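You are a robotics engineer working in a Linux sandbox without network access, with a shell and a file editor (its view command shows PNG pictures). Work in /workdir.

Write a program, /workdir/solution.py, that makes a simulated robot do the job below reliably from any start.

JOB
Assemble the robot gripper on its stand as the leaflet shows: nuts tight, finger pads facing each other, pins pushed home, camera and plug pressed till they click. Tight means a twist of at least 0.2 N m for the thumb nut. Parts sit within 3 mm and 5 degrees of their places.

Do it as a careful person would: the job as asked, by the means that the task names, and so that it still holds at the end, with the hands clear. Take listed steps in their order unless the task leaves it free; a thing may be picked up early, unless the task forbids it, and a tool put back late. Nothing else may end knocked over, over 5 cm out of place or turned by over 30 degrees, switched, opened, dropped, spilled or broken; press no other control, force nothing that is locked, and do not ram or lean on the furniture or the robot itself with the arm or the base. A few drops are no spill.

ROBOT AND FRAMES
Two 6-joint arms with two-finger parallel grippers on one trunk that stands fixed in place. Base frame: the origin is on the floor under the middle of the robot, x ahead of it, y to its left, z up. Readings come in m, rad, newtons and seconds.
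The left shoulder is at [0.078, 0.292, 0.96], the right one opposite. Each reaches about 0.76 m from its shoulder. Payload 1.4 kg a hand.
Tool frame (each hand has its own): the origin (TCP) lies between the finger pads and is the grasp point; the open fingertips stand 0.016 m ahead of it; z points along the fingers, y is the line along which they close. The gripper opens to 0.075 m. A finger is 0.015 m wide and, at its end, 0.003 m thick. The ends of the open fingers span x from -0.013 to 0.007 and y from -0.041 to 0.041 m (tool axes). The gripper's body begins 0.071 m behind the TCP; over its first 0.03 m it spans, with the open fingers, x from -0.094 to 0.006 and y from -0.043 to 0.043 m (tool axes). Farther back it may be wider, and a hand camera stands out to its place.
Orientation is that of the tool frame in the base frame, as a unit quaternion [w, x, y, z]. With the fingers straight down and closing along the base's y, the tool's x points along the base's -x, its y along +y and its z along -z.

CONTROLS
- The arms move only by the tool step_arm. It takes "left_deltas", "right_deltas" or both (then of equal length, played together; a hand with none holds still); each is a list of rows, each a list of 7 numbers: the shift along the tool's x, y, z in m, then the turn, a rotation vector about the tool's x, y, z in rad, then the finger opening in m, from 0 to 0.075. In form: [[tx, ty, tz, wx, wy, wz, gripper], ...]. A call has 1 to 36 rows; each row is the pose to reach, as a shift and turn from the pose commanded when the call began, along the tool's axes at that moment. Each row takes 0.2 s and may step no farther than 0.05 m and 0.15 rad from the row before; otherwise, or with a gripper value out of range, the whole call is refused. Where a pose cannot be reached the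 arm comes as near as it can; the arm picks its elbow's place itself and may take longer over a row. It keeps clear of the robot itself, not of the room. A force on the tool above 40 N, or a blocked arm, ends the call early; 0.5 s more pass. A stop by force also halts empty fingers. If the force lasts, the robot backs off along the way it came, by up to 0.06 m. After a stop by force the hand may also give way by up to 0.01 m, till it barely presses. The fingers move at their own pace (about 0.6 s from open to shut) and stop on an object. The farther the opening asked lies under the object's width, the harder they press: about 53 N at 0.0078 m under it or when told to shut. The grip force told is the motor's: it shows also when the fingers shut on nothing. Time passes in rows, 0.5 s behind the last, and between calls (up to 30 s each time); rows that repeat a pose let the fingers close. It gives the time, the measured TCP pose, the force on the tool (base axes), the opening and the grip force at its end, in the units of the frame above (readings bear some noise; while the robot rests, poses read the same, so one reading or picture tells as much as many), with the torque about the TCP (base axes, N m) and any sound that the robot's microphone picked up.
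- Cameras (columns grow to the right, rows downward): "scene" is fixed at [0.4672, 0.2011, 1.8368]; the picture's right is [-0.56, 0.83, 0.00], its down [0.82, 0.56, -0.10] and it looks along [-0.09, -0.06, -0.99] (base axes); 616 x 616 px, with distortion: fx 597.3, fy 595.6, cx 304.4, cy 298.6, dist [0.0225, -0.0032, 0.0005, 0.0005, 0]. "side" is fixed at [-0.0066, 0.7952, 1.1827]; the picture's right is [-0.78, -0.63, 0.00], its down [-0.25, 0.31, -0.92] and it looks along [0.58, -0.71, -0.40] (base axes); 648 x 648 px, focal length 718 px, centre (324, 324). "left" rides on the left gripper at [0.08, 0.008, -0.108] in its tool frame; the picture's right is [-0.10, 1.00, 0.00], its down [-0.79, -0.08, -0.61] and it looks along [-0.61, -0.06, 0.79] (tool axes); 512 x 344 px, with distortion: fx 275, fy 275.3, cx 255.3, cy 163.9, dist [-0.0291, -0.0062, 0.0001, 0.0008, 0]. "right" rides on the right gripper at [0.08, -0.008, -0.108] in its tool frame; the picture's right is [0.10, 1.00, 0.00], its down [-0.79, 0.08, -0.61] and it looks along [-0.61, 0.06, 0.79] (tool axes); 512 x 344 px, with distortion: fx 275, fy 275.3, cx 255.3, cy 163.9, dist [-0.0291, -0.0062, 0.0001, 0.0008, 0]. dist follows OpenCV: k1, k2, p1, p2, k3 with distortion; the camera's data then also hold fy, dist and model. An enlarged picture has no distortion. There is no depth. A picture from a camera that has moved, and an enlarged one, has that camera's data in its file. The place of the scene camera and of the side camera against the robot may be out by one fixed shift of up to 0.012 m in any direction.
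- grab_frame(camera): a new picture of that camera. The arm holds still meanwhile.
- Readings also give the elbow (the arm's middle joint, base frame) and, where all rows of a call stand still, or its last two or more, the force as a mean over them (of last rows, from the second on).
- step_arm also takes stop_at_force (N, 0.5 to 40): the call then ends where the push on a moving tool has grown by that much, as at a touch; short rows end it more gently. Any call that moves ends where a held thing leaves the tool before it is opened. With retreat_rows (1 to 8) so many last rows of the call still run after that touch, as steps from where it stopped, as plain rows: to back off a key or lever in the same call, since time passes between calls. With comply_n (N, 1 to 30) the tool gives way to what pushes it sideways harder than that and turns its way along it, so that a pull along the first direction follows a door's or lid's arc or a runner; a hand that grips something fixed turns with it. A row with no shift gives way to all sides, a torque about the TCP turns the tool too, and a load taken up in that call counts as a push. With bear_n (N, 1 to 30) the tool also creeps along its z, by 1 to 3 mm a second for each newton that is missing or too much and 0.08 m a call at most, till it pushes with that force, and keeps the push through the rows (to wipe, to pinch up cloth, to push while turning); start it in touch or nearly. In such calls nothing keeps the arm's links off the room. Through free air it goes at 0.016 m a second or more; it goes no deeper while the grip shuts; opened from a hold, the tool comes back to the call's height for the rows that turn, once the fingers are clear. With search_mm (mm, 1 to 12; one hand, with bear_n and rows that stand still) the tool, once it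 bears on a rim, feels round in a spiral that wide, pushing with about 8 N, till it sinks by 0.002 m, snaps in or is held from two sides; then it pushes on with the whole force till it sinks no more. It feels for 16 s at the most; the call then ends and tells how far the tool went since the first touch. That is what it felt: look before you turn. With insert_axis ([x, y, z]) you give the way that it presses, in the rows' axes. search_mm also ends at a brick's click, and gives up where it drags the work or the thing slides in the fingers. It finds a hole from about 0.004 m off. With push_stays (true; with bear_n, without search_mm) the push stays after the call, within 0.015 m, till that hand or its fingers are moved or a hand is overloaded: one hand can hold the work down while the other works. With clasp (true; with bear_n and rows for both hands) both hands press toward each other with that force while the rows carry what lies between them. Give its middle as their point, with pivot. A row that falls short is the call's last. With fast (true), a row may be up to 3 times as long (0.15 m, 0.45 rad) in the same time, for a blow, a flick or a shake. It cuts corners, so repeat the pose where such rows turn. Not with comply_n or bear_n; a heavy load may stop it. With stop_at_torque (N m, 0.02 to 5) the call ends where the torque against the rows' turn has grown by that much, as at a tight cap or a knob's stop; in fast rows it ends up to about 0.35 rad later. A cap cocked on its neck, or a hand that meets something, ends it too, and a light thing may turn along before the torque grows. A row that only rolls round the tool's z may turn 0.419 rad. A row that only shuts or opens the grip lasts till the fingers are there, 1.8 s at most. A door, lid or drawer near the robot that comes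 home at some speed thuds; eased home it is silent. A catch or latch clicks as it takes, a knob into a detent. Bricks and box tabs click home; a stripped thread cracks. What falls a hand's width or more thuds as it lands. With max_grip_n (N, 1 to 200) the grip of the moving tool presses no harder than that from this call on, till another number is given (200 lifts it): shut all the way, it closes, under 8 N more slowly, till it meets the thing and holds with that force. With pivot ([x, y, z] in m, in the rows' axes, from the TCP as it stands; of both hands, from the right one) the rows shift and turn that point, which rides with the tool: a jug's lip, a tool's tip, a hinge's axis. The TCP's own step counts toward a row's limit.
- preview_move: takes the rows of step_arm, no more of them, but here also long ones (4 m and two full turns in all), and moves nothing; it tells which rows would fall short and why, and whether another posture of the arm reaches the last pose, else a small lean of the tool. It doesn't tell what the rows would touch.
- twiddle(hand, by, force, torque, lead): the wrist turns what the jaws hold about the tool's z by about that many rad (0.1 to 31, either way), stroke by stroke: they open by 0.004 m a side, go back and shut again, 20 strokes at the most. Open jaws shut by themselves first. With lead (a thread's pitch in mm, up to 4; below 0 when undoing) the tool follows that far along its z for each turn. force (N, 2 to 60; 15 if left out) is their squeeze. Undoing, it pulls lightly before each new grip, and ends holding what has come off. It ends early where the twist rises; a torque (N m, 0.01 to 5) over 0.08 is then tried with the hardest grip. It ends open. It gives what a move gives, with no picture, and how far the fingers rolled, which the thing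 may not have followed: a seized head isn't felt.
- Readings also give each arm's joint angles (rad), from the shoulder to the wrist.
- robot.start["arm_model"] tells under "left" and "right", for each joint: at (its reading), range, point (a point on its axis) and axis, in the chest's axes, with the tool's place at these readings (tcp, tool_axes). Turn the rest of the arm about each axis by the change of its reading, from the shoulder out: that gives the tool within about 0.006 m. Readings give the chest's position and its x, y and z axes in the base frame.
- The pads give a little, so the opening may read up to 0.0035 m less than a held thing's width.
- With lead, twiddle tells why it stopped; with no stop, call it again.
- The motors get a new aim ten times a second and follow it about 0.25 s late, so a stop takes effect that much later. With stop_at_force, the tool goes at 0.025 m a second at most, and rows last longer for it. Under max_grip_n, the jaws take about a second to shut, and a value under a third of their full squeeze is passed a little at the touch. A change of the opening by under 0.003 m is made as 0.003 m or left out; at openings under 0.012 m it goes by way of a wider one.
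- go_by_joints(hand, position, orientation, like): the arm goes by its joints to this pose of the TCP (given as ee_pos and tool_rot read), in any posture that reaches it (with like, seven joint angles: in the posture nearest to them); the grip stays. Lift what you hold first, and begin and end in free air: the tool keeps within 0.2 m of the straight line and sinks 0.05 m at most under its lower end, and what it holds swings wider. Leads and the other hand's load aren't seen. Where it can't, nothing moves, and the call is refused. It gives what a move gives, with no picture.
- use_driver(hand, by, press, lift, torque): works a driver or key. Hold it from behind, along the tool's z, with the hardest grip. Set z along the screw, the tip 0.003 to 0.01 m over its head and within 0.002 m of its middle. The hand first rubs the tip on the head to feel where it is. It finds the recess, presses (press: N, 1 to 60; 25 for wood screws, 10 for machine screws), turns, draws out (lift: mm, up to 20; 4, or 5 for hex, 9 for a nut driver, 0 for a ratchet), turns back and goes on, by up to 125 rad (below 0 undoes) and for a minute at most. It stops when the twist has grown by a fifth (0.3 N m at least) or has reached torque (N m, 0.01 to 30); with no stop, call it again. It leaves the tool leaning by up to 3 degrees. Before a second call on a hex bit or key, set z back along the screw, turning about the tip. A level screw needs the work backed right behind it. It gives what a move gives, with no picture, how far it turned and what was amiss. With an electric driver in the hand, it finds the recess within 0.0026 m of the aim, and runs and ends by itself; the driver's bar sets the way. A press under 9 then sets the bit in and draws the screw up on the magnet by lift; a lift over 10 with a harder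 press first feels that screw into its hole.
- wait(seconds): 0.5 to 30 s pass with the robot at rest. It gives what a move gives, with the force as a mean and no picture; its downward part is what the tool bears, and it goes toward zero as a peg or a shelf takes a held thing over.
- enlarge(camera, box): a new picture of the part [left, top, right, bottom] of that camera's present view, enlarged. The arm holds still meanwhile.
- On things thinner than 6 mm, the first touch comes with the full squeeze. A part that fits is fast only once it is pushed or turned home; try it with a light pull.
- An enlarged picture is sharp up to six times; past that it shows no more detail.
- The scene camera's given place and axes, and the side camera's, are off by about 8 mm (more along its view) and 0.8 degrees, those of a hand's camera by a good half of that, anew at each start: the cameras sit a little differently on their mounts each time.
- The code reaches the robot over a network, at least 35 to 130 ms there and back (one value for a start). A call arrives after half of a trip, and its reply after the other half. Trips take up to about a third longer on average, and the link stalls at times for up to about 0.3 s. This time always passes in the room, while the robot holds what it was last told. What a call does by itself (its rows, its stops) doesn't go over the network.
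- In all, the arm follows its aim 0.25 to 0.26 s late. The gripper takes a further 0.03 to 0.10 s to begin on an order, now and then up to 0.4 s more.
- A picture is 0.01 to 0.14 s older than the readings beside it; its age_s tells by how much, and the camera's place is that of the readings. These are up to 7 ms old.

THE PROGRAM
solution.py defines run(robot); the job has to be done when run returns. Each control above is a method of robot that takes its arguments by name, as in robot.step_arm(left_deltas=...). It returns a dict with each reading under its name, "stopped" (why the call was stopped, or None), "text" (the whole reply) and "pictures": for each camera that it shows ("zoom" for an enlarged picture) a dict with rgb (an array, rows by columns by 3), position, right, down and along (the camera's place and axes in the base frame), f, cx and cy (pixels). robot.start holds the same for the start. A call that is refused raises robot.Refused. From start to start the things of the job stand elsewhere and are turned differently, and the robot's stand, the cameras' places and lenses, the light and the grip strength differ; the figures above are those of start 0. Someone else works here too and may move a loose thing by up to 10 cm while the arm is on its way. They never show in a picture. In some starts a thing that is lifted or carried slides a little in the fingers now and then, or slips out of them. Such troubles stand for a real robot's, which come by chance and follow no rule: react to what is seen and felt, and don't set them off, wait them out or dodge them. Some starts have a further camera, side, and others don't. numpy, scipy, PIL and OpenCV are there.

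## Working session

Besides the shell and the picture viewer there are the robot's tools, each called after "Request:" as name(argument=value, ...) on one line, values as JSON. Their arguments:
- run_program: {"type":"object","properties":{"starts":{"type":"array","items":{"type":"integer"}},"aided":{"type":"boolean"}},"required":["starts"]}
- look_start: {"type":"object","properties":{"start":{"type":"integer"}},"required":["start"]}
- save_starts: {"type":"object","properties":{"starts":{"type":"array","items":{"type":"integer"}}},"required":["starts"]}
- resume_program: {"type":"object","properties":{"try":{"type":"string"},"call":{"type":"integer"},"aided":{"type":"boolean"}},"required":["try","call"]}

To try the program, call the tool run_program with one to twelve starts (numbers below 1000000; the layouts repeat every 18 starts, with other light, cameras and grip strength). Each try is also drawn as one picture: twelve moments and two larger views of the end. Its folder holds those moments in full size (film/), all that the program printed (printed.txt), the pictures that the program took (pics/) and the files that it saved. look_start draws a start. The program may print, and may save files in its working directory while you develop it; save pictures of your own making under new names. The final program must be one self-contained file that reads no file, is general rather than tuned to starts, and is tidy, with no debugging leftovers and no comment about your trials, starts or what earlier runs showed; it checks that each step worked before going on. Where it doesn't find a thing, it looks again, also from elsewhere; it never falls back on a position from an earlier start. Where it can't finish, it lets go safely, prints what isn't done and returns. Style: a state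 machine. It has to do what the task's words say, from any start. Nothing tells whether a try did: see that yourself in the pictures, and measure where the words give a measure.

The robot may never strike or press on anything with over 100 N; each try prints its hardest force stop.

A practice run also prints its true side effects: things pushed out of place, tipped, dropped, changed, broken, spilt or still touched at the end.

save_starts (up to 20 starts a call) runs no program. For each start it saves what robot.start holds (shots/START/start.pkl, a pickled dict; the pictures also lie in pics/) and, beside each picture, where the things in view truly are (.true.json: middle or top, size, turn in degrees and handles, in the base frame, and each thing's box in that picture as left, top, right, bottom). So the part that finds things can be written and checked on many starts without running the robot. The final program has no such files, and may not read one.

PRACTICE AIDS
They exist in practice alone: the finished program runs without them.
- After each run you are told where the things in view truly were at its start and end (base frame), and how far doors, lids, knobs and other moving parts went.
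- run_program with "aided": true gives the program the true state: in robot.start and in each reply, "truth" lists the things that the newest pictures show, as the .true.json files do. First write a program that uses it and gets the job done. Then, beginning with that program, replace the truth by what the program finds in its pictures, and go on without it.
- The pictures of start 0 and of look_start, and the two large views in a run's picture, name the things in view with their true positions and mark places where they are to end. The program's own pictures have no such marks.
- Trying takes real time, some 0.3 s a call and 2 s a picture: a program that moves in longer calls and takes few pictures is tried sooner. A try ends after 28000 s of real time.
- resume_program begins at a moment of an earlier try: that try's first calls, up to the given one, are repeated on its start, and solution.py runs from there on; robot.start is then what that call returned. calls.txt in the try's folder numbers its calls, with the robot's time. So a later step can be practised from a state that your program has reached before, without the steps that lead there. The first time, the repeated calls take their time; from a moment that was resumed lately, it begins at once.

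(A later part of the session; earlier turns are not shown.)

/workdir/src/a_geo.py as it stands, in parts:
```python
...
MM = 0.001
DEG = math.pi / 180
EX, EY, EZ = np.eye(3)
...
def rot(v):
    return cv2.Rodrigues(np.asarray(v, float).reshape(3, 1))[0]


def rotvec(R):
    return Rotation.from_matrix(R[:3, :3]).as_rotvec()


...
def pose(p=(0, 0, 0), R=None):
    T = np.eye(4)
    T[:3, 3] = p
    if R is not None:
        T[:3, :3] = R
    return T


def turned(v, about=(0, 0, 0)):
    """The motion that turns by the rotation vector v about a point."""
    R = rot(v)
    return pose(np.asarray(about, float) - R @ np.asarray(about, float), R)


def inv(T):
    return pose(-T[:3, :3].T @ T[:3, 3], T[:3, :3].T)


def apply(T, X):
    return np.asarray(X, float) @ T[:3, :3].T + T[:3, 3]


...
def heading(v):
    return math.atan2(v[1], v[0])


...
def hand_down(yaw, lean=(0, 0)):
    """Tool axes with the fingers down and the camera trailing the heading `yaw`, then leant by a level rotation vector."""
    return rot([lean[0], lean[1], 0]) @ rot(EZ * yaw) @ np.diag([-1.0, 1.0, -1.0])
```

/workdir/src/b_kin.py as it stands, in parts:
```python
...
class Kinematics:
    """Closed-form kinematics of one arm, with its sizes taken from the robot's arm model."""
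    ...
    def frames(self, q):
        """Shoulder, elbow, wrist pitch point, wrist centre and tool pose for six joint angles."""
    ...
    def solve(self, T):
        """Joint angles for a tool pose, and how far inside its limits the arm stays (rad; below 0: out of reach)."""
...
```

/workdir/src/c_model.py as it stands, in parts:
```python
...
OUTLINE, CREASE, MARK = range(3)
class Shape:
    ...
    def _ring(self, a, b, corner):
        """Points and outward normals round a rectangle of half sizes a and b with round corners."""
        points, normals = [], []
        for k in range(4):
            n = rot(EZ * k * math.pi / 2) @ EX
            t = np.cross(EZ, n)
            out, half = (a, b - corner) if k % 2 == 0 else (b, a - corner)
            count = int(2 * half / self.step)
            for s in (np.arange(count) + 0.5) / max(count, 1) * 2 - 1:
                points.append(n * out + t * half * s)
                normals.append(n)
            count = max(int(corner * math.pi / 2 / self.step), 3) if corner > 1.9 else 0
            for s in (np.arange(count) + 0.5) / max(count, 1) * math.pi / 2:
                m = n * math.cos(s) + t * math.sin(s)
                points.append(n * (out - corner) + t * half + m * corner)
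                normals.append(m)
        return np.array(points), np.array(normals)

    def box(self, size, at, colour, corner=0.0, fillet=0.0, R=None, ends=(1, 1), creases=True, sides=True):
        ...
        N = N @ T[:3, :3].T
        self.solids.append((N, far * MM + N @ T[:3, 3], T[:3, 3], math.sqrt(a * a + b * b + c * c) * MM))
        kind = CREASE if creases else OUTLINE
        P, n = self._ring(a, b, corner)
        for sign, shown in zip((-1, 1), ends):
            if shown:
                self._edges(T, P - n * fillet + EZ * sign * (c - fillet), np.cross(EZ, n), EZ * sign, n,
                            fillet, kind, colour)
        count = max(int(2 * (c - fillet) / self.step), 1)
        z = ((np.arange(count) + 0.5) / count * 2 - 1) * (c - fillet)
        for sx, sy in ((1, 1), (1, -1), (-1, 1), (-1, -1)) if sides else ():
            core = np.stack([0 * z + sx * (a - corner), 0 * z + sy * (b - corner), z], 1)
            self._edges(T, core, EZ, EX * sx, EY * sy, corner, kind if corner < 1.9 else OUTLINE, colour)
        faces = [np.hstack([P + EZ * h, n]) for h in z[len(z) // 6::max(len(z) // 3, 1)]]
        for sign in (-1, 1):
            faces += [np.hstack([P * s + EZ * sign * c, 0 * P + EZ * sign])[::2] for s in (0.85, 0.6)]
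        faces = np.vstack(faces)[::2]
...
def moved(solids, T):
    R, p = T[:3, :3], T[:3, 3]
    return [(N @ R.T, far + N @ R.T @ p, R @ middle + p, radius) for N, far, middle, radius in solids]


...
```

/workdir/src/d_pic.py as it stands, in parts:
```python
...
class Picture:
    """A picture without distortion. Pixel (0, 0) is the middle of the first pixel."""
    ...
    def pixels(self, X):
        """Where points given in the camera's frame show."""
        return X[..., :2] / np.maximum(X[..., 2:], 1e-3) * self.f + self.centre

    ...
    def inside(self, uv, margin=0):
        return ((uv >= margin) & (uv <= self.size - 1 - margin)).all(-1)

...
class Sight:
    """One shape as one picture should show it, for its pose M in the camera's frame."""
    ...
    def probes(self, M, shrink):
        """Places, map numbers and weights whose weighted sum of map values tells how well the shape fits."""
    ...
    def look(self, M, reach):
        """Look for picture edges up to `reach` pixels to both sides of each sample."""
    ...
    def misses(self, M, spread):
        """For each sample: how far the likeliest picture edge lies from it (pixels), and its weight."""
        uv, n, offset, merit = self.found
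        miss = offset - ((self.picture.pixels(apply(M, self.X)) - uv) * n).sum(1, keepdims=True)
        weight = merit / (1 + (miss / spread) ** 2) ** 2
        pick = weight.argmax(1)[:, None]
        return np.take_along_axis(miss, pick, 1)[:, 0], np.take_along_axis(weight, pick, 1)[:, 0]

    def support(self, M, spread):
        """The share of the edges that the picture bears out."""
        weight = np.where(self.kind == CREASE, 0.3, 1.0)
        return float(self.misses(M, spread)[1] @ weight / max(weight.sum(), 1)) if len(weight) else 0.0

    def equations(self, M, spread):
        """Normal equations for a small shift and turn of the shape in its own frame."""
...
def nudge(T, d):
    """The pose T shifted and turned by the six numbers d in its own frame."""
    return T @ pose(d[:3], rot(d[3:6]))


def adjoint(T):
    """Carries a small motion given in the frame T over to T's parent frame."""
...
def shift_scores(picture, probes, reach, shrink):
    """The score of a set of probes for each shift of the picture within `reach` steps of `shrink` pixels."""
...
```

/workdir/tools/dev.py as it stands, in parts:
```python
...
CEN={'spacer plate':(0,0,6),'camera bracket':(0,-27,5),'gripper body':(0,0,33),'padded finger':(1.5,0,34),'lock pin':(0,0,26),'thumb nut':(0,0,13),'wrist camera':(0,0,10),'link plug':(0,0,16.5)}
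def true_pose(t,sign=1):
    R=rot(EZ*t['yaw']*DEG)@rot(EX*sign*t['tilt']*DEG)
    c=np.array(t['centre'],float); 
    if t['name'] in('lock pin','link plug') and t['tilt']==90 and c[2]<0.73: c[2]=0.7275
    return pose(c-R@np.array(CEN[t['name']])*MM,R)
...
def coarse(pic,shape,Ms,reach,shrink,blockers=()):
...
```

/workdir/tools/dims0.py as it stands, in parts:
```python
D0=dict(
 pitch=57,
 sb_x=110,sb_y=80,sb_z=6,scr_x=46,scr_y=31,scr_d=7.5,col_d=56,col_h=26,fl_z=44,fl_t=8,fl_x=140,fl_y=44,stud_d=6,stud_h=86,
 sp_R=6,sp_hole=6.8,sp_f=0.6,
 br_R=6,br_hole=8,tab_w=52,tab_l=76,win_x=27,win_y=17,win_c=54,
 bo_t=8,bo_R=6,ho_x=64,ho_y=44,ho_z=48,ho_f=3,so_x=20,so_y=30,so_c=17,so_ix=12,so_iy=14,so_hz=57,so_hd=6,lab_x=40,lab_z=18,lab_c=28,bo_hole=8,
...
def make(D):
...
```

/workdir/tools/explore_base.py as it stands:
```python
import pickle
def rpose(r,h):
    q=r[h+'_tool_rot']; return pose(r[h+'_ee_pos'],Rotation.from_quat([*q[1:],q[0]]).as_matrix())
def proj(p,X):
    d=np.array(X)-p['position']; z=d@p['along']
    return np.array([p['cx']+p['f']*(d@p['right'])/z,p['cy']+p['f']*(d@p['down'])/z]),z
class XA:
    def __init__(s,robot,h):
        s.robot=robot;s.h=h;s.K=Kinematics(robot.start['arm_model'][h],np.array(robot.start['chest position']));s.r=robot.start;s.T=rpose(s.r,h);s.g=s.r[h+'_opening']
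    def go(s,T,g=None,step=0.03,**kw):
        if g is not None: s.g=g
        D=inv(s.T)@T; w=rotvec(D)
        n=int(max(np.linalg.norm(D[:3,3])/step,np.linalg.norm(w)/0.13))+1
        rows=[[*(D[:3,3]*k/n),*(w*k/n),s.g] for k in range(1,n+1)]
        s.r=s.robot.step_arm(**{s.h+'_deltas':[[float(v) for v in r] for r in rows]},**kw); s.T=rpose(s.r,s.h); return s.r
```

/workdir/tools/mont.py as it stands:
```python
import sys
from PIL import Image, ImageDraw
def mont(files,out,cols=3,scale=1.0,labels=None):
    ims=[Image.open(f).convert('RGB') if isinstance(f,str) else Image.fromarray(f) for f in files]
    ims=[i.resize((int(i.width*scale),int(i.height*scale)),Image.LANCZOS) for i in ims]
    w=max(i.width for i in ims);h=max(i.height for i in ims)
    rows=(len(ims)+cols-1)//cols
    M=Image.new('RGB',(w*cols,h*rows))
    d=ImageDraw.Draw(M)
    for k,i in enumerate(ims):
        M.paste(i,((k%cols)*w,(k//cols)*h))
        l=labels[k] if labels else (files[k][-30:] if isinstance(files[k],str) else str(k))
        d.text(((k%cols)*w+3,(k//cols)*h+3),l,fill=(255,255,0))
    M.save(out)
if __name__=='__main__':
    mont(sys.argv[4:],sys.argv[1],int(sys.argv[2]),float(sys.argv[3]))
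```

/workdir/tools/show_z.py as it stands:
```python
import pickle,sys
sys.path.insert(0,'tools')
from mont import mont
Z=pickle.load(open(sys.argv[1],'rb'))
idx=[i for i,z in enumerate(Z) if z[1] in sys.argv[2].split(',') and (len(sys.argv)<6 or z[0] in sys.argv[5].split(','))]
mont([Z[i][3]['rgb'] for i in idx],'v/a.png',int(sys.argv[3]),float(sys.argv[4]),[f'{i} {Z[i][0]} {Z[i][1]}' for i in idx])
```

View /workdir/v/a.png

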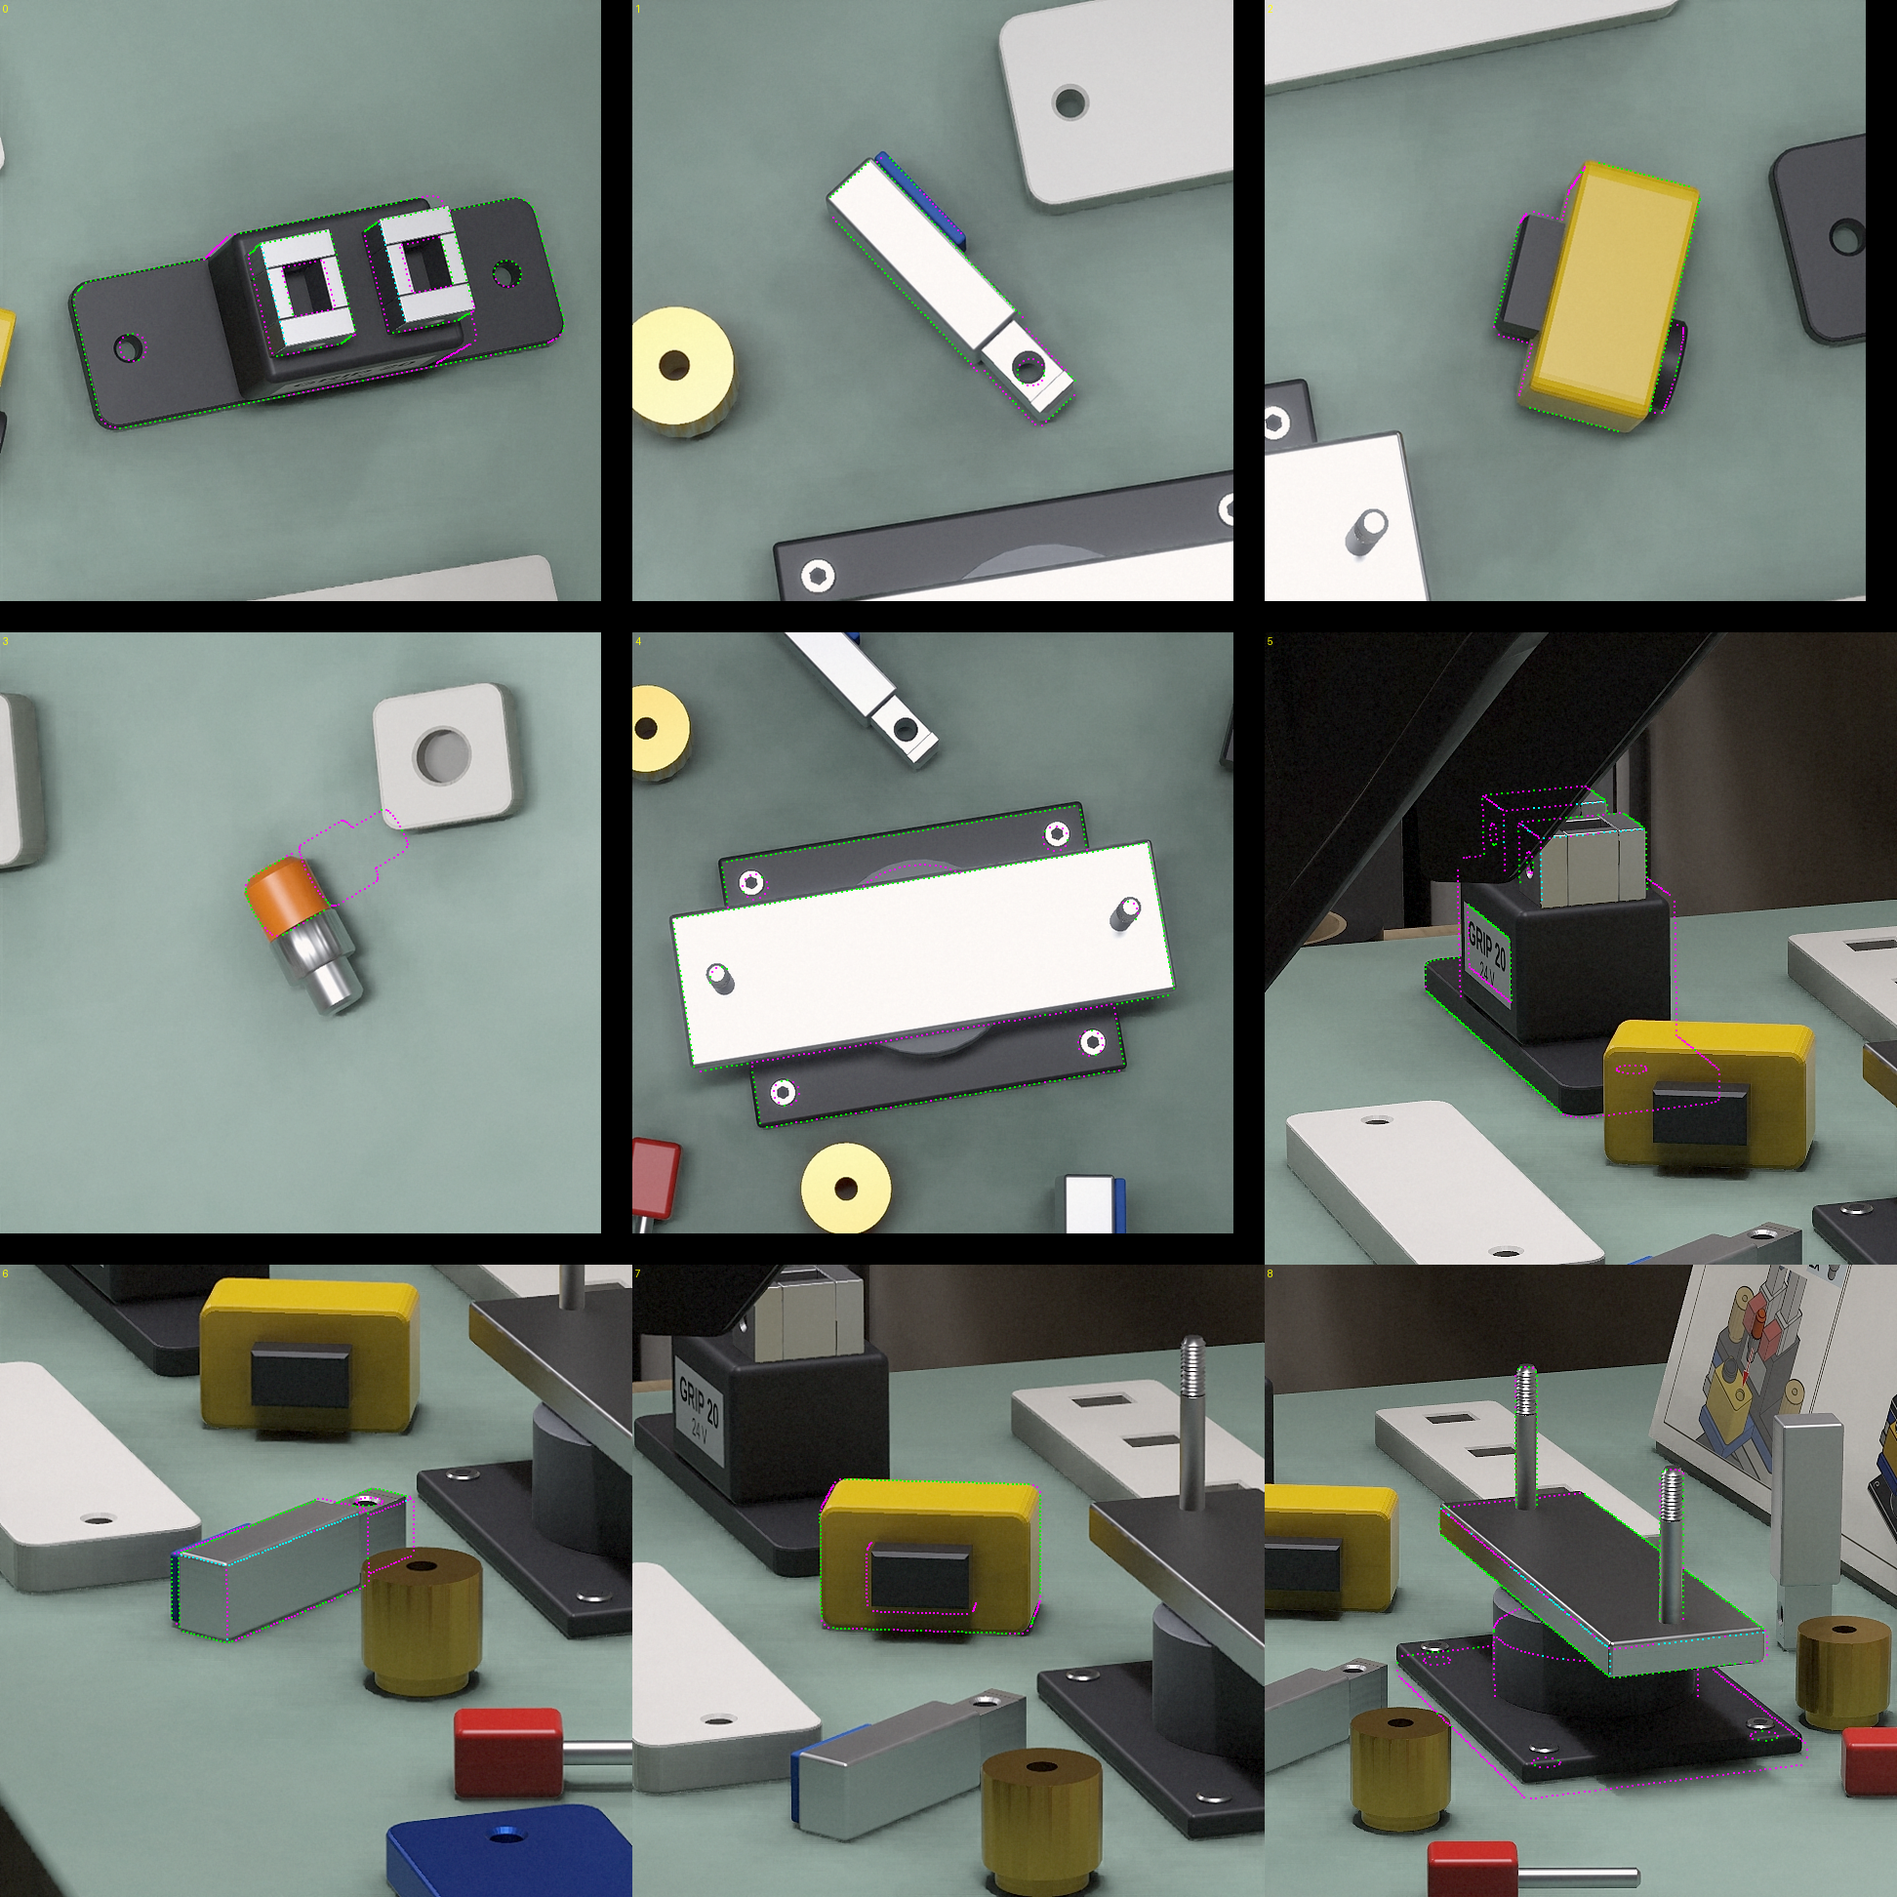

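```bash
cd /workdir && sed -i 's/count = int(2 \* half \/ self.step)$/count = int(2 * half \/ self.step + 0.13)/; s/count = max(int(2 \* (c - fillet) \/ self.step), 1)/count = max(int(2 * (c - fillet) \/ self.step + 0.13), 1)/' src/c_model.py && cat > tools/ba.py <<'E'
exec(open('tools/dev.py').read())
def world_solids(S,objs,skip):
    out=[]
    for k,(n,T) in enumerate(objs):
        if k!=skip: out+=moved(S[n].solids,T)
    return out
def sights(pic,Tc,S,objs,spacing=3.0,extra=()):
    out=[]
    for k,(n,T) in enumerate(objs):
        M=inv(Tc)@T
        C=apply(M,S[n].cloud[::7])
        if not((C[:,2]>0.03)&pic.inside(pic.pixels(C))).any(): continue
        bl=moved(world_solids(S,objs,k),inv(Tc))+list(extra)
        s=Sight(pic,S[n],M,bl,spacing)
        if len(s.X)>8: out.append((k,s))
    return out
def coarse_cam(pic,Tc,S,objs,reach=16,shrink=3,extra=(),rolls=range(-6,7,2)):
    best=(-9,None)
    ss=sights(pic,Tc,S,objs,5,extra)
    for a in rolls:
      for dz in(-0.008,0,0.008):
        T=Tc@pose([0,0,dz],rot(EZ*a*DEG)); sc=0
        for k,s in ss:
            sc=sc+shift_scores(pic,s.probes(inv(T)@objs[k][1],shrink),reach,shrink)*min(len(s.X),100)**0.5
        j,i=np.unravel_index(sc.argmax(),sc.shape)
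        if sc[j,i]>best[0]: best=(sc[j,i],T@turned([(j-reach)*shrink/pic.f/1.1,-(i-reach)*shrink/pic.f/1.1,0]))
    return best[1]
def fit_cam(pics,Tc,S,objs,spreads=(6,4,2.5,1.5),extra=()):
    prior=np.diag(1/np.array([.01]*3+[.05]*3)**2)
    for sp in spreads:
        ss=[(k,s) for p in pics for k,s in sights(p,Tc,S,objs,extra=extra)]
        for k,s in ss: s.look(inv(Tc)@objs[k][1],3*sp)
        for it in range(3):
            H=prior.copy();g=np.zeros(6)
            for k,s in ss:
                M=inv(Tc)@objs[k][1];h,b=s.equations(M,sp);A=-adjoint(inv(M))
                H+=A.T@h@A;g+=A.T@b
            Tc=nudge(Tc,np.linalg.solve(H,g))
    return Tc,ss,np.linalg.inv(H)
def bundle(views,objs,D,free,spreads,oprior,O0):
    # views: list of dict(pics,T,extra)
    for sp in spreads:
        S=make(D); dS={f:make({**D,f:D[f]+1e-3}) for f in free}
        nv,no,nd=len(views),len(objs),len(free); N=6*nv+6*no+nd
        H=np.zeros((N,N));g=np.zeros(N)
        for vi,v in enumerate(views):
            H[6*vi:6*vi+6,6*vi:6*vi+6]+=np.diag(1/np.array([.005]*3+[.02]*3)**2)
            v['ss']=[]
            for p in v['pics']:
                for k,s in sights(p,v['T'],S,objs,extra=v.get('extra',())):
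                    n,To=objs[k];M=inv(v['T'])@To;spp=max(sp*MM*s.scale,1.0);s.look(M,3*spp);v['ss'].append((k,s))
                    miss,w=s.misses(M,spp);C=apply(M,s.X);nn=s.found[1]
                    push=np.hstack([nn,-(nn*C[:,:2]).sum(1,keepdims=True)/C[:,2:]])*p.f/C[:,2:]@M[:3,:3]
                    Jo=np.hstack([push,np.cross(s.X,push)]);Jc=-Jo@adjoint(inv(M))
                    r0=S[n].rows[s.row];way=(s.X-r0[:,:3])/np.maximum(r0[:,12:13],1e-9)
                    Jd=np.zeros((len(miss),nd))
                    for fi,f in enumerate(free):
                        if len(dS[f][n].rows)!=len(S[n].rows): continue
                        r1=dS[f][n].rows[s.row]; Jd[:,fi]=(((r1[:,:3]-r0[:,:3])+(r1[:,12:13]-r0[:,12:13])*way)*push).sum(1)/1e-3
                    w=w*np.where(s.kind==CREASE,0.2,1)/((0.1*MM*s.scale)**2+0.3**2)*min(s.length/(6*MM),1)
                    J=np.hstack([Jc,Jo,Jd]);ix=np.r_[6*vi:6*vi+6,6*nv+6*k:6*nv+6*k+6,6*nv+6*no:N]
                    H[np.ix_(ix,ix)]+=(J*w[:,None]).T@J;g[ix]+=J.T@(w*miss)
        for k,(n,To) in enumerate(objs):
            R=To[:3,:3];B=np.zeros((6,6));B[:3,:3]=R;B[3:,3:]=R
            e=np.r_[To[:3,3]-O0[k][:3,3],rotvec(R@O0[k][:3,:3].T)];W=np.diag(1/np.array(oprior[k])**2)
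            ix=slice(6*nv+6*k,6*nv+6*k+6);H[ix,ix]+=B.T@W@B;g[ix]-=B.T@W@e
        H[N-nd:,N-nd:]+=np.eye(nd)/1.0**2
        Cv=np.linalg.inv(H);x=Cv@g
        for vi,v in enumerate(views): v['T']=nudge(v['T'],x[6*vi:6*vi+6]);v['cov']=Cv[6*vi:6*vi+6,6*vi:6*vi+6]
        for k in range(no): objs[k]=(objs[k][0],nudge(objs[k][1],x[6*nv+6*k:6*nv+6*k+6]))
        for fi,f in enumerate(free): D[f]+=x[N-nd+fi]
    return {f:np.sqrt(Cv[N-nd+fi,N-nd+fi]) for fi,f in enumerate(free)}
E
cat > tools/ba5.py <<'E'
exec(open('tools/ba.py').read())
D=dict(D0);D.update(fl_z=40,stud_h=83,col_d=60,col_h=24,ho_x=60,ho_y=42,so_ix=13,so_iy=15,lab_z=20,lab_c=27,ft_x=24,ft_y=15,ft_z=9,sb_z=5,scr_d=7)
S=make(D)
Z=pickle.load(open('runs/005_start5/z.pkl','rb'))
objs=[];op=[]
for z in Z[1:13]:
    if z[1]=='stand': T=pose([0.484,0.109,0.72],rot(EZ*-90*DEG))
    elif z[1]=='link plug':
        R=rot(EZ*(-158+90)*DEG)@rot(EX*90*DEG);T=pose(np.array([.542,-.168,.7275])-R[:,2]*0.0165,R)
    else: T=true_pose(z[2],-1 if z[1]=='xx' else 1)
    objs.append((z[1],T))
views=[]
for i0,i1 in((0,13),(13,26)):
    full=Picture(Z[i0][3],Z[i0][0]);views.append(dict(pics=[Picture(z[3],z[0],full.table) for z in Z[i0+1:i1]],full=full,T=full.told,name=Z[i0][0]))
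for i in range(26,len(Z),2):
    full=Picture(Z[i][3],Z[i][0]);views.append(dict(pics=[full,Picture(Z[i+1][3],Z[i][0],full.table)],full=full,T=full.told,name=Z[i][0],r=Z[i][4]))
v=views[0];v['T']=coarse_cam(v['full'],v['T'],S,objs,shrink=1,rolls=(-1,0,1));v['T']=fit_cam([v['full']],v['T'],S,objs,(3,2,1.5))[0]
for k,(n,T) in enumerate(objs):
    pic=v['pics'][k]
    Ts=[T@turned(EZ*a*DEG) for a in range(-6,7,2)] if n=='stand' else [T]
    c=apply(T,np.array(CEN.get(n,(0,0,0)))*MM)
    if n in('link plug','padded finger','wrist camera'): Ts=[turned(EZ*a*DEG,c)@T for a in (0,90,180,270)]+[turned(EZ*a*DEG,c)@T@turned(EZ*math.pi) for a in (0,180)]
    sc,M=coarse(pic,S[n],[inv(v['T'])@T for T in Ts],12,4)
    T2=v['T']@M; eye=v['T'][:3,3]; T2[:3,3]=eye+(T2[:3,3]-eye)*(T[2,3]-eye[2])/(T2[2,3]-eye[2])
    print(n,round(sc,2),T2[:3,3]-T[:3,3],rotvec(T2[:3,:3]@T[:3,:3].T)/DEG)
    objs[k]=(n,T2)
    up=T2[2,2]>0.9
    op.append([.001,.001,.00003 if up else .0003,.0003 if up else .01,.0003 if up else .01,.02])
for v in views[1:]:
    v['T']=coarse_cam(v['full'],v['T'],S,objs,shrink=3 if v['name']!='side' else 1);v['T'],ss,C=fit_cam([v['full']],v['T'],S,objs)
    print(v['name'],np.mean([s.support(inv(v['T'])@objs[k][1],1.5) for k,s in ss]).round(2),end=' ')
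pickle.dump((D,objs,op,[v['T'] for v in views]),open('v/ba5_0.pkl','wb'))
O0=[T for n,T in objs]
free=[f for f in D if f not in('fl_x',)]
sd=bundle(views,objs,D,free,(1.5,1.2,1,0.8,0.6,0.5,0.4,0.3,0.3,0.25,0.25),op,O0)
print(' '.join(f'{f}={D[f]:.2f}({sd[f]:.2f})' for f in free))
pickle.dump((D,objs,op,[(v['name'],v['T'],v['full'].told,v['cov'],v.get('r')) for v in views]),open('v/ba5.pkl','wb'))
for v in views:
    E=inv(v['full'].told)@v['T']; print(v['name'],np.mean([s.support(inv(v['T'])@objs[k][1],1.5) for k,s in v['ss']]).round(2),(E[:3,3]/MM).round(1),(rotvec(E)/DEG).round(2),(np.sqrt(np.diag(v['cov']))*[1e3,1e3,1e3,57,57,57]).round(2))
E
time python3 tools/ba5.py
```

```text
spacer plate 1.62 [0. 0. 0.] [-0.  0. -0.]
camera bracket 1.78 [-0. -0.  0.] [-0.  0. -0.]
gripper body 1.37 [0. 0. 0.] [-0.  0. -0.]
padded finger 1.35 [0.056 0.038 0.   ] [ 100.655 -149.227   -0.   ]
lock pin 1.59 [0.    0.001 0.   ] [-0.  0. -0.]
padded finger 1.52 [-0.001 -0.     0.   ] [ 0.  0. -0.]
lock pin 1.52 [0.    0.001 0.   ] [-0.  0. -0.]
thumb nut 1.67 [-0.    -0.001  0.   ] [-0.  0. -0.]
thumb nut 1.84 [0. 0. 0.] [0. 0. 0.]
wrist camera 1.61 [-0.    -0.001  0.   ] [ 0.  0. -0.]
link plug 1.39 [-0.    -0.001  0.   ] [ 0. -0.  0.]
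stand 1.58 [0.001 0.001 0.   ] [-0. -0. -0.]
side 0.61 left 0.45 left 0.49 left 0.39 left 0.47 left 0.48 left 0.37 left 0.44 left 0.42 left 0.48 left 0.53 left 0.51 left 0.43 left 0.5 left 0.54 left 0.35 left 0.39 left 0.37 left 0.55 left 0.55 left 0.44 left 0.58 left 0.63 left 0.59 left 0.62 right 0.58 right 0.53 right 0.3 right 0.19 right 0.44 right 0.42 right 0.33 right 0.51 right 0.45 right 0.49 right 0.55 right 0.38 pitch=57.19(0.02) sb_x=109.88(0.04) sb_y=79.91(0.02) sb_z=5.69(0.03) scr_x=46.20(0.02) scr_y=31.07(0.02) scr_d=7.21(0.03) col_d=57.48(0.06) col_h=24.76(0.12) fl_z=41.55(0.02) fl_t=9.37(0.02) fl_y=43.74(0.02) stud_d=5.74(0.02) stud_h=83.57(0.06) sp_R=6.26(0.07) sp_hole=6.04(0.04) sp_f=0.40(0.03) br_R=6.20(0.07) br_hole=7.54(0.07) tab_w=51.48(0.04) tab_l=75.68(0.03) win_x=25.90(0.07) win_y=16.03(0.05) win_c=56.12(0.03) bo_t=7.81(0.04) bo_R=6.10(0.10) ho_x=58.01(0.16) ho_y=44.41(0.05) ho_z=46.29(0.07) ho_f=4.00(0.15) so_x=20.28(0.04) so_y=29.79(0.03) so_c=17.04(0.02) so_ix=10.35(0.05) so_iy=14.58(0.06) so_hz=57.29(0.11) so_hd=4.79(0.13) lab_x=44.48(0.09) lab_z=20.28(0.05) lab_c=26.89(0.04) bo_hole=7.87(0.07) nut_d=25.50(0.01) nut_c=4.95(0.03) nut_cd=19.72(0.05) nut_hole=6.24(0.03) pin_h=21.86(0.02) pin_d=5.01(0.02) pin_f=2.46(0.03) fi_x=14.02(0.03) fi_y=18.07(0.04) fi_t=19.64(0.04) ta_x=10.22(0.04) ta_y=13.94(0.04) pad_y=16.36(0.06) pad_z=27.09(0.07) pad_top=66.96(0.05) fi_hz=9.98(0.05) fi_hd=6.16(0.06) fi_f=1.39(0.06) cam_z=27.51(0.05) cam_f=3.30(0.04) ft_x=24.17(0.06) ft_y=14.10(0.11) ft_z=8.21(0.05) len_d=19.82(0.26) len_x=-10.88(0.15) len_z=3.59(0.07) sock_x=14.00(1.00) sock_d=12.00(1.00) pl_stub=9.07(0.07) pl_sd=9.53(0.11) pl_col=18.98(0.08) pl_cd=13.95(0.09) pl_f=2.78(0.21)
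scene 0.51 [-1.4  1.5 11. ] [-0.07 -0.23 -0.04] [0.46 0.47 0.15 0.02 0.03 0.08]
side 0.63 [ 0.6  3.4 -7.4] [-0.11  0.21 -0.28] [1.6  0.16 0.32 0.01 0.08 0.02]
left 0.61 [-6.4 -0.2  0.1] [ 1.86  0.27 -1.7 ] [0.34 0.31 0.19 0.05 0.06 0.07]
left 0.61 [-6.3 -0.6  3. ] [0.67 2.35 0.46] [0.38 0.32 0.19 0.05 0.06 0.07]
left 0.49 [-5.5 -4.1  8.7] [-2.25  1.09 -0.85] [0.41 0.29 0.22 0.04 0.06 0.07]
left 0.52 [-4.8 -6.   6.9] [-2.36  0.41 -1.14] [0.36 0.3  0.19 0.04 0.06 0.07]
left 0.7 [-6.6 -1.1  2.8] [0.53 2.22 0.23] [0.35 0.23 0.23 0.04 0.07 0.05]
left 0.52 [-5.2 -5.3  6.5] [-2.08  1.02 -0.64] [0.31 0.27 0.2  0.04 0.06 0.06]
left 0.56 [-4.5 -5.   6.2] [-2.    0.43 -1.05] [0.31 0.28 0.19 0.04 0.05 0.06]
left 0.55 [-4.5 -1.   2.3] [0.28 2.45 0.08] [0.41 0.3  0.18 0.04 0.06 0.06]
left 0.59 [-5.6 -4.   7.3] [-2.27  0.94 -0.98] [0.36 0.28 0.2  0.04 0.06 0.06]
left 0.66 [-5.2 -4.8  6.2] [-2.17  0.38 -1.17] [0.32 0.25 0.19 0.02 0.06 0.06]
left 0.67 [-6.1 -0.3  3. ] [0.48 2.41 0.1 ] [0.34 0.26 0.19 0.03 0.05 0.06]
left 0.56 [-6.4 -4.1  7. ] [-1.98  1.18 -0.87] [0.3  0.25 0.18 0.03 0.05 0.06]
left 0.57 [-5.2 -5.8  5.8] [-2.05  0.49 -1.1 ] [0.31 0.28 0.18 0.04 0.06 0.07]
left 0.71 [-6.4 -0.6  2.7] [0.47 2.03 0.09] [0.33 0.26 0.26 0.05 0.07 0.06]
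left 0.43 [-5.3 -1.2  7.6] [-1.    1.16 -0.92] [0.32 0.3  0.21 0.05 0.06 0.07]
left 0.45 [-5.3 -4.   5.9] [-1.65  0.66 -1.06] [0.29 0.27 0.2  0.04 0.05 0.06]
left 0.43 [-4.9 -1.1  2.3] [ 0.06  2.46 -0.01] [0.49 0.3  0.2  0.04 0.05 0.06]
left 0.59 [-6.  -3.1  5.3] [-1.93  0.85 -0.94] [0.34 0.31 0.22 0.04 0.06 0.07]
left 0.64 [-5.8 -3.5  5.4] [-1.84  0.4  -1.16] [0.41 0.34 0.21 0.05 0.08 0.08]
left 0.52 [-6.2  0.4  2.3] [0.19 2.05 0.08] [0.4  0.32 0.22 0.04 0.05 0.06]
left 0.6 [-6.7 -2.8  6. ] [-1.82  1.03 -1.03] [0.34 0.26 0.19 0.04 0.07 0.07]
left 0.69 [-5.4 -4.   4.5] [-1.66  0.39 -1.17] [0.34 0.33 0.2  0.06 0.07 0.07]
left 0.7 [-7.1  0.1  2.9] [ 0.06  1.86 -0.13] [0.35 0.4  0.3  0.04 0.06 0.06]
left 0.74 [-7.8 -3.5  4.7] [-1.57  1.21 -0.96] [0.4  0.36 0.24 0.08 0.07 0.07]
right 0.53 [ 3.2  1.4 -7.8] [-0.9   0.92  6.4 ] [0.56 0.71 0.43 0.15 0.12 0.08]
right 0.65 [16.  -9.1 -3. ] [-3.61 -3.87  2.76] [0.41 0.44 0.35 0.07 0.07 0.07]
right 0.32 [19.4 -0.1 -2.3] [ 0.37 -4.88  1.6 ] [0.64 0.36 0.28 0.05 0.06 0.07]
right 0.21 [-1.9 12.6 -6.4] [ 3.3  -0.74  5.01] [0.58 0.39 0.31 0.05 0.06 0.07]
right 0.5 [19.  -7.1 -2.2] [-3.56 -3.85  2.53] [0.48 0.31 0.24 0.04 0.06 0.06]
right 0.52 [18.1 10.5 -3.1] [ 2.16 -5.15  1.32] [0.47 0.34 0.23 0.03 0.05 0.07]
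right 0.44 [16.6 11.6 -4.4] [ 2.97 -4.7   2.05] [0.41 0.38 0.26 0.04 0.06 0.07]
right 0.63 [21.7 -6.8 -0.1] [-3.45 -4.04  2.52] [0.44 0.26 0.2  0.03 0.06 0.06]
right 0.56 [15.7 11.6 -0.3] [ 2.22 -4.93  1.54] [0.37 0.29 0.19 0.03 0.05 0.07]
right 0.62 [14.1 11.7 -2.5] [ 2.84 -4.47  2.32] [0.34 0.3  0.18 0.03 0.05 0.07]
right 0.65 [22.1 -4.5 -2.7] [-3.21 -3.66  2.28] [0.38 0.23 0.26 0.03 0.07 0.05]
right 0.44 [16.2 12.5 -3.1] [ 2.04 -4.73  1.51] [0.42 0.29 0.19 0.04 0.05 0.07]
real	0m59.483s
user	1m33.218s
sys	0m0.840s
```

```bash
cd /workdir && cat > tools/cal1.py <<'E'
exec(open('tools/dev.py').read())
from scipy.optimize import least_squares
D,objs,op,V=pickle.load(open('v/ba5.pkl','rb'))
d=pickle.load(open('shots/5/start.pkl','rb'))
def rpose(r,h):
    q=r[h+'_tool_rot']; return pose(r[h+'_ee_pos'],Rotation.from_quat([*q[1:],q[0]]).as_matrix())
for h in('left','right'):
    K=Kinematics(d['arm_model'][h],np.array([0,0,0.96]))
    W=[v for v in V if v[0]==h]
    if h=='right': W=[w for i,w in enumerate(W) if i not in(0,2,3)]
    X0=np.mean([inv(rpose(v[4],h))@v[2] for v in W],0);U,_,Vt=np.linalg.svd(X0[:3,:3]);X0[:3,:3]=U@Vt
    print(X0)
    Q=[K.solve(v[2]@inv(X0))[0] for v in W]
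    print('q vs read',np.abs(np.array(Q)-np.array([v[4][h+'_joint angles'] for v in W])[:,K.JOINTS]).max(0))
    def res(x,mode):
        out=[]
        for q,v in zip(Q,W):
            dq=x[:6].copy()
            f=K.frames(q)
            if mode>=1:
                r=lambda p:np.hypot(*(p-K.foot)[:2])
                dq[1]+=x[12]*(r(f[2])-0.4)+x[13]*(r(f[1])-0.15); dq[2]+=x[14]*(r(f[3])-r(f[1])-0.25); dq[3]+=x[15]*(r(f[3])-r(f[2]))
            if mode>=2: dq+=x[16:22]*(q-np.mean(Q,0))
            T=nudge(K.frames(q+dq)[-1]@X0,x[6:12])
            E=inv(T)@v[1]; out.append(np.r_[E[:3,3]/MM,rotvec(E)/DEG*3])
        return np.r_[np.ravel(out),x[:6]*2,x[6:9]*50,x[9:12]*30,x[12:]*1]
    for mode in(0,1,2):
        s=least_squares(res,np.zeros(22),args=(mode,))
        R=s.fun[:6*len(W)].reshape(-1,6)/[1,1,1,3,3,3]
        print(h,mode,'dq',s.x[:6]/DEG,'mount',s.x[6:9]/MM,s.x[9:12]/DEG,s.x[12:],'rms',R.std(0))
        if mode==0: print(np.hstack([R,np.array(Q)]).round(2))
E
python3 tools/cal1.py
```

```text
[[-0.097 -0.788 -0.608  0.08 ]
 [ 0.995 -0.078 -0.059  0.008]
 [-0.001 -0.611  0.791 -0.108]
 [ 0.     0.     0.     1.   ]]
q vs read [0.003 0.003 0.005 0.006 0.004 0.002]
left 0 dq [ 0.303  0.486 -0.143  0.032  1.838  1.633] mount [-2.785  0.019  0.987] [-0.098  0.014  0.071] [0. 0. 0. 0. 0. 0. 0. 0. 0. 0.] rms [0.744 1.019 0.799 0.292 0.156 0.138]
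[[-1.24 -1.16 -0.52  0.28  0.12 -0.21  0.63  0.71  1.41  1.02  1.57 -1.76]
 [-0.33  0.1   0.06  0.24  0.1   0.34  0.64  0.69  1.44  1.01  1.57 -0.  ]
 [ 0.44  0.18  2.32 -0.29  0.12  0.02  0.65  0.7   1.41  1.02  1.57  1.76]
 [ 1.11 -1.81  0.55 -0.42 -0.15  0.07  0.59  0.66  1.49  0.97  1.53  2.05]
 [-0.41  0.28  0.11  0.11  0.02  0.16  0.43  0.66  1.47  0.75  1.56  0.  ]
 [-0.12 -0.8   0.15 -0.2   0.02  0.22  0.44  0.76  1.35  0.77  1.57  1.75]
 [ 0.58 -0.84  0.03 -0.13 -0.12  0.14  0.44  0.7   1.49  0.72  1.6   2.05]
 [ 1.22 -0.59 -0.29 -0.14  0.2  -0.06  0.53  0.52  1.7   0.91  1.57  0.  ]
 [ 0.5  -0.09  1.07 -0.31 -0.03 -0.11  0.54  0.56  1.66  0.93  1.57  1.76]
 [ 0.8  -0.86  0.14 -0.24 -0.15  0.03  0.51  0.53  1.7   0.91  1.56  2.05]
 [ 0.14  0.7  -0.14  0.06  0.16 -0.03  0.4   0.86  1.14  1.14  1.57  0.  ]
 [-0.43  0.36  0.61 -0.02  0.15 -0.04  0.38  0.8   1.24  1.1   1.57  1.72]
 [ 0.71 -1.37 -0.72 -0.11 -0.07  0.11  0.34  0.75  1.35  1.03  1.52  2.05]
 [-0.09  0.92 -0.06  0.05 -0.16  0.02  0.3   0.71  1.37  0.78  1.56  0.  ]
 [-0.28  3.3   1.3   0.88  0.15 -0.07  0.29  0.75  1.37  0.76  1.57  1.73]
 [-0.17  0.09 -0.24  0.22  0.11  0.13  0.29  0.63  1.58  0.69  1.6   2.05]
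 [ 0.48 -1.02  0.11 -0.37  0.21 -0.15  0.35  0.28  2.07  0.79  1.57 -0.  ]
 [ 0.16  0.23 -0.72  0.04 -0.1  -0.06  0.37  0.31  2.02  0.82  1.57  1.77]
 [ 0.4  -0.21 -0.34  0.1  -0.14  0.05  0.33  0.28  2.07  0.8   1.57  2.05]
 [-0.44  0.81 -0.38 -0.22 -0.2  -0.05  0.18  0.52  1.7   0.91  1.57  0.  ]
 [-0.68  1.13 -0.19  0.14  0.06 -0.16  0.19  0.53  1.7   0.91  1.57  1.76]
 [ 0.73 -0.19 -1.49  0.27 -0.14  0.04  0.14  0.47  1.8   0.88  1.57  2.05]
 [-1.35  0.53  0.15 -0.35 -0.39 -0.27 -0.12  0.53  1.71  0.91  1.57  0.  ]
 [-1.74  0.31 -1.52  0.39  0.2  -0.12 -0.13  0.49  1.76  0.89  1.57  1.73]]
left 1 dq [ 0.313  0.305 -0.361  0.378  1.844  1.642] mount [-2.788 -1.212  2.589] [-0.096  0.016  0.073] [ 0.056 -0.025 -0.048  0.139  0.     0.     0.     0.     0.     0.   ] rms [0.739 1.026 0.74  0.278 0.152 0.132]
left 2 dq [ 0.291  0.268 -0.344  0.13   1.838  1.618] mount [-2.712 -0.581  1.635] [-0.1    0.024  0.077] [ 0.014  0.16  -0.086  0.346 -0.001 -0.029  0.002  0.016 -0.06  -0.001] rms [0.723 0.983 0.713 0.264 0.154 0.138]
[[ 0.097 -0.787 -0.609  0.08 ]
 [ 0.995  0.076  0.061 -0.008]
 [-0.001 -0.612  0.791 -0.108]
 [ 0.     0.     0.     1.   ]]
q vs read [0.003 0.002 0.001 0.003 0.002 0.001]
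right 0 dq [ 1.028 -1.824  5.974 -7.42   1.45   5.34 ] mount [  3.199   7.379 -14.024] [-0.087 -0.036 -0.075] [0. 0. 0. 0. 0. 0. 0. 0. 0. 0.] rms [2.063 2.42  2.007 0.179 0.181 0.217]
[[-5.06 -6.21 -4.74 -0.3   0.09  0.38  0.27  1.    0.89  1.26  1.57 -0.  ]
 [ 0.12  3.07  0.96 -0.26  0.11  0.15  0.45  0.52  1.71  0.91  1.57  0.  ]
 [-1.    0.79 -0.75  0.03 -0.23 -0.31  0.42  0.55  1.66  0.93  1.57 -1.77]
 [-0.69 -0.24 -1.73  0.17 -0.33 -0.01  0.47  0.52  1.7   0.92  1.57 -2.05]
 [ 1.86  0.1   0.87 -0.14 -0.09  0.12  0.65  0.74  1.34  1.06  1.57  0.  ]
 [ 0.59  1.76  2.29  0.14  0.01 -0.09  0.63  0.78  1.28  1.08  1.57 -1.76]
 [ 0.7  -0.41  1.29  0.04  0.01  0.18  0.65  0.77  1.31  1.05  1.61 -2.05]
 [ 1.09  0.8   1.1   0.09  0.14 -0.31  0.58  0.84  1.16  0.88  1.57 -0.  ]
 [ 2.4   0.36  0.67  0.22  0.29 -0.12  0.56  0.99  0.93  0.96  1.57 -1.76]]
right 1 dq [ 1.055 -3.084  5.428 -5.104  1.476  5.365] mount [ 3.094 -0.847 -2.665] [-0.13   0.006 -0.04 ] [ 0.285 -0.341  0.627 -0.483  0.     0.     0.     0.     0.     0.   ] rms [1.987 2.068 1.364 0.262 0.077 0.239]
right 2 dq [ 1.031 -4.795  5.322 -4.81   1.417  5.349] mount [ 3.597 -1.79  -1.54 ] [-0.072 -0.    -0.058] [ 0.122  0.346 -0.062 -1.097  0.034 -0.131 -0.072 -0.089  0.034 -0.001] rms [1.028 1.192 1.074 0.204 0.191 0.213]
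```

```bash
cd /workdir && cat > tools/e2.py <<'E'
def run(robot):
    A={h:XA(robot,h) for h in('left','right')}
    park={'left':pose([0.2,0.42,0.98],hand_down(0.6)),'right':pose([0.2,-0.42,0.98],hand_down(-0.6))}
    out=[]
    def shot(cam,tag,box=None,a=None):
        r=robot.grab_frame(camera=cam) if box is None else robot.enlarge(camera=cam,box=box)
        p=list(r['pictures'].values())[0]
        out.append((cam,tag,box,p,{k:v for k,v in a.r.items() if k not in('text','truth','pictures')} if a else None)); return p
    def zoom(cam,tag,X,half,a):
        p=robot.start['pictures'][cam]; uv,z=proj(p,X); h=p['f']*half/z; uv=np.clip(uv,h,p['rgb'].shape[0]-h)
        shot(cam,tag,[int(uv[0]-h),int(uv[1]-h),int(uv[0]+h),int(uv[1]+h)],a)
    for h in A: A[h].go(park[h])
    for h,y in(('left',0.0),('right',-0.05)):
        a=A[h]
        a.go(pose([0.42,y,0.86],hand_down(0))); a.go(pose([0.42,y,0.80],hand_down(0)))
        for g in(0.075,0.05,0.03,0.015,0.0):
            a.go(a.T,g); a.r=robot.wait(seconds=1)
            shot(h,'fing',None,a); shot(h,'fingz',[128,86,384,258],a)
        a.go(pose([0.42,y,0.88],hand_down(0)),0.075)
        if h=='left':
          for yaw,lean in((0,0),(-100,0),(-50,0),(70,0),(0,45)):
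            a.go(pose([0.45,0.08,0.88],hand_down(yaw*DEG,(0,-lean*DEG)))); a.r=robot.wait(seconds=1)
            for c in('side','scene'): zoom(c,'ext',apply(a.T,[-0.02,0,-0.11]),0.17,a)
          a.go(pose([0.45,0.08,0.88],hand_down(0)))
        a.go(park[h])
    rng=np.random.default_rng(0)
    for h in A:
        a=A[h]
        X=np.array([0.47,0.09,0.74])
        az=heading(X-a.K.foot)
        for yaw,lean in((0,0),(0,15),(0,30),(-60,10),(-100,10),(60,10),(100,10),(100,30)):
            if h=='right': lean+=10
            R=hand_down(az+yaw*DEG,(math.sin(az)*lean*DEG,-math.cos(az)*lean*DEG))
            al=R@np.array([-0.45,0,0.89]); c=R@np.array([0.08,0,-0.108])
            d=(0.85-(X[2]-c[2]))/-al[2]
            Tt=pose(X-al*d-c,R)
            if a.K.solve(Tt)[1]<0.03 or Tt[0,3]>0.55: continue
            a.go(pose(a.T[:3,3]+[0,0,.0],a.T[:3,:3]))
            for k in range(6):
                amp=[0,0.003,0.003,0.01,0.01,0.02][k]
                T=pose(rng.uniform(-1,1,3)*amp*[1,1,0.5])@Tt@turned(rng.uniform(-1,1,3)*amp*2)
                a.go(T); a.r=robot.wait(seconds=0.5)
                shot(h,'cal',None,a); shot(h,'calz',[128,30,384,202],a)
        a.go(park[h])
    pickle.dump(out,open('z.pkl','wb'))
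E
cat src/a_geo.py src/b_kin.py tools/explore_base.py tools/e2.py > solution.py
```

```text
(no output)
```

Request:
run_program(starts=[5])

```text
start 5: the program ran to its end; ended at 336 s after 473 calls; force stops 0; side effects: none; picture: runs/006_start5/film.png
truly, at the start (base frame, m): spacer plate middle [0.358, 0.192, 0.726], turned -88.0 degrees; camera bracket middle [0.412, -0.131, 0.725], turned 88.0 degrees; gripper body middle [0.432, 0.344, 0.753], turned -88.0 degrees; padded finger middle [0.397, 0.104, 0.729], turned 124.0 degrees; lock pin middle [0.418, -0.029, 0.727], turned -108.0 degrees; padded finger middle [0.563, 0.144, 0.754], turned 80.0 degrees; lock pin middle [0.549, 0.018, 0.727], turned -108.0 degrees; thumb nut middle [0.406, 0.041, 0.733], turned -100.0 degrees; thumb nut middle [0.546, 0.078, 0.733], turned -144.0 degrees; wrist camera middle [0.439, 0.23, 0.736], turned 156.0 degrees; link plug middle [0.542, -0.168, 0.727], turned -158.0 degrees; shock cradle middle [0.39, -0.255, 0.74], turned -90.0 degrees; pop shield middle [0.5, -0.309, 0.812], turned -90.0 degrees; battery middle [0.5, -0.243, 0.749], turned -90.0 degrees; stem middle [0.38, -0.335, 0.744], turned -90.0 degrees; leaflet middle [0.663, 0.15, 0.867], turned -89.0 degrees
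truly, at the end (base frame, m): spacer plate middle [0.358, 0.192, 0.726], turned -88.0 degrees; camera bracket middle [0.412, -0.131, 0.725], turned 88.0 degrees; gripper body middle [0.432, 0.344, 0.753], turned -88.0 degrees; padded finger middle [0.397, 0.104, 0.729], turned 124.0 degrees; lock pin middle [0.418, -0.029, 0.727], turned -108.0 degrees; padded finger middle [0.563, 0.144, 0.754], turned 80.0 degrees; lock pin middle [0.549, 0.018, 0.727], turned -108.0 degrees; thumb nut middle [0.406, 0.041, 0.733], turned -100.0 degrees; thumb nut middle [0.546, 0.078, 0.733], turned -144.0 degrees; wrist camera middle [0.439, 0.23, 0.736], turned 156.0 degrees; link plug middle [0.542, -0.168, 0.727], turned -158.0 degrees; stem middle [0.38, -0.335, 0.744], turned -90.0 degrees; shock cradle middle [0.39, -0.255, 0.74], turned -90.0 degrees; cast foot middle [0.458, -0.44, 0.735], turned -90.0 degrees; pop shield middle [0.5, -0.309, 0.812], turned -90.0 degrees; microphone body middle [0.385, -0.645, 0.755], turned -90.0 degrees
```

```bash
cd /workdir && python3 tools/show_z.py runs/006_start5/z.pkl "ext" 4 0.8 side,scene
```

```text
(no output)
```

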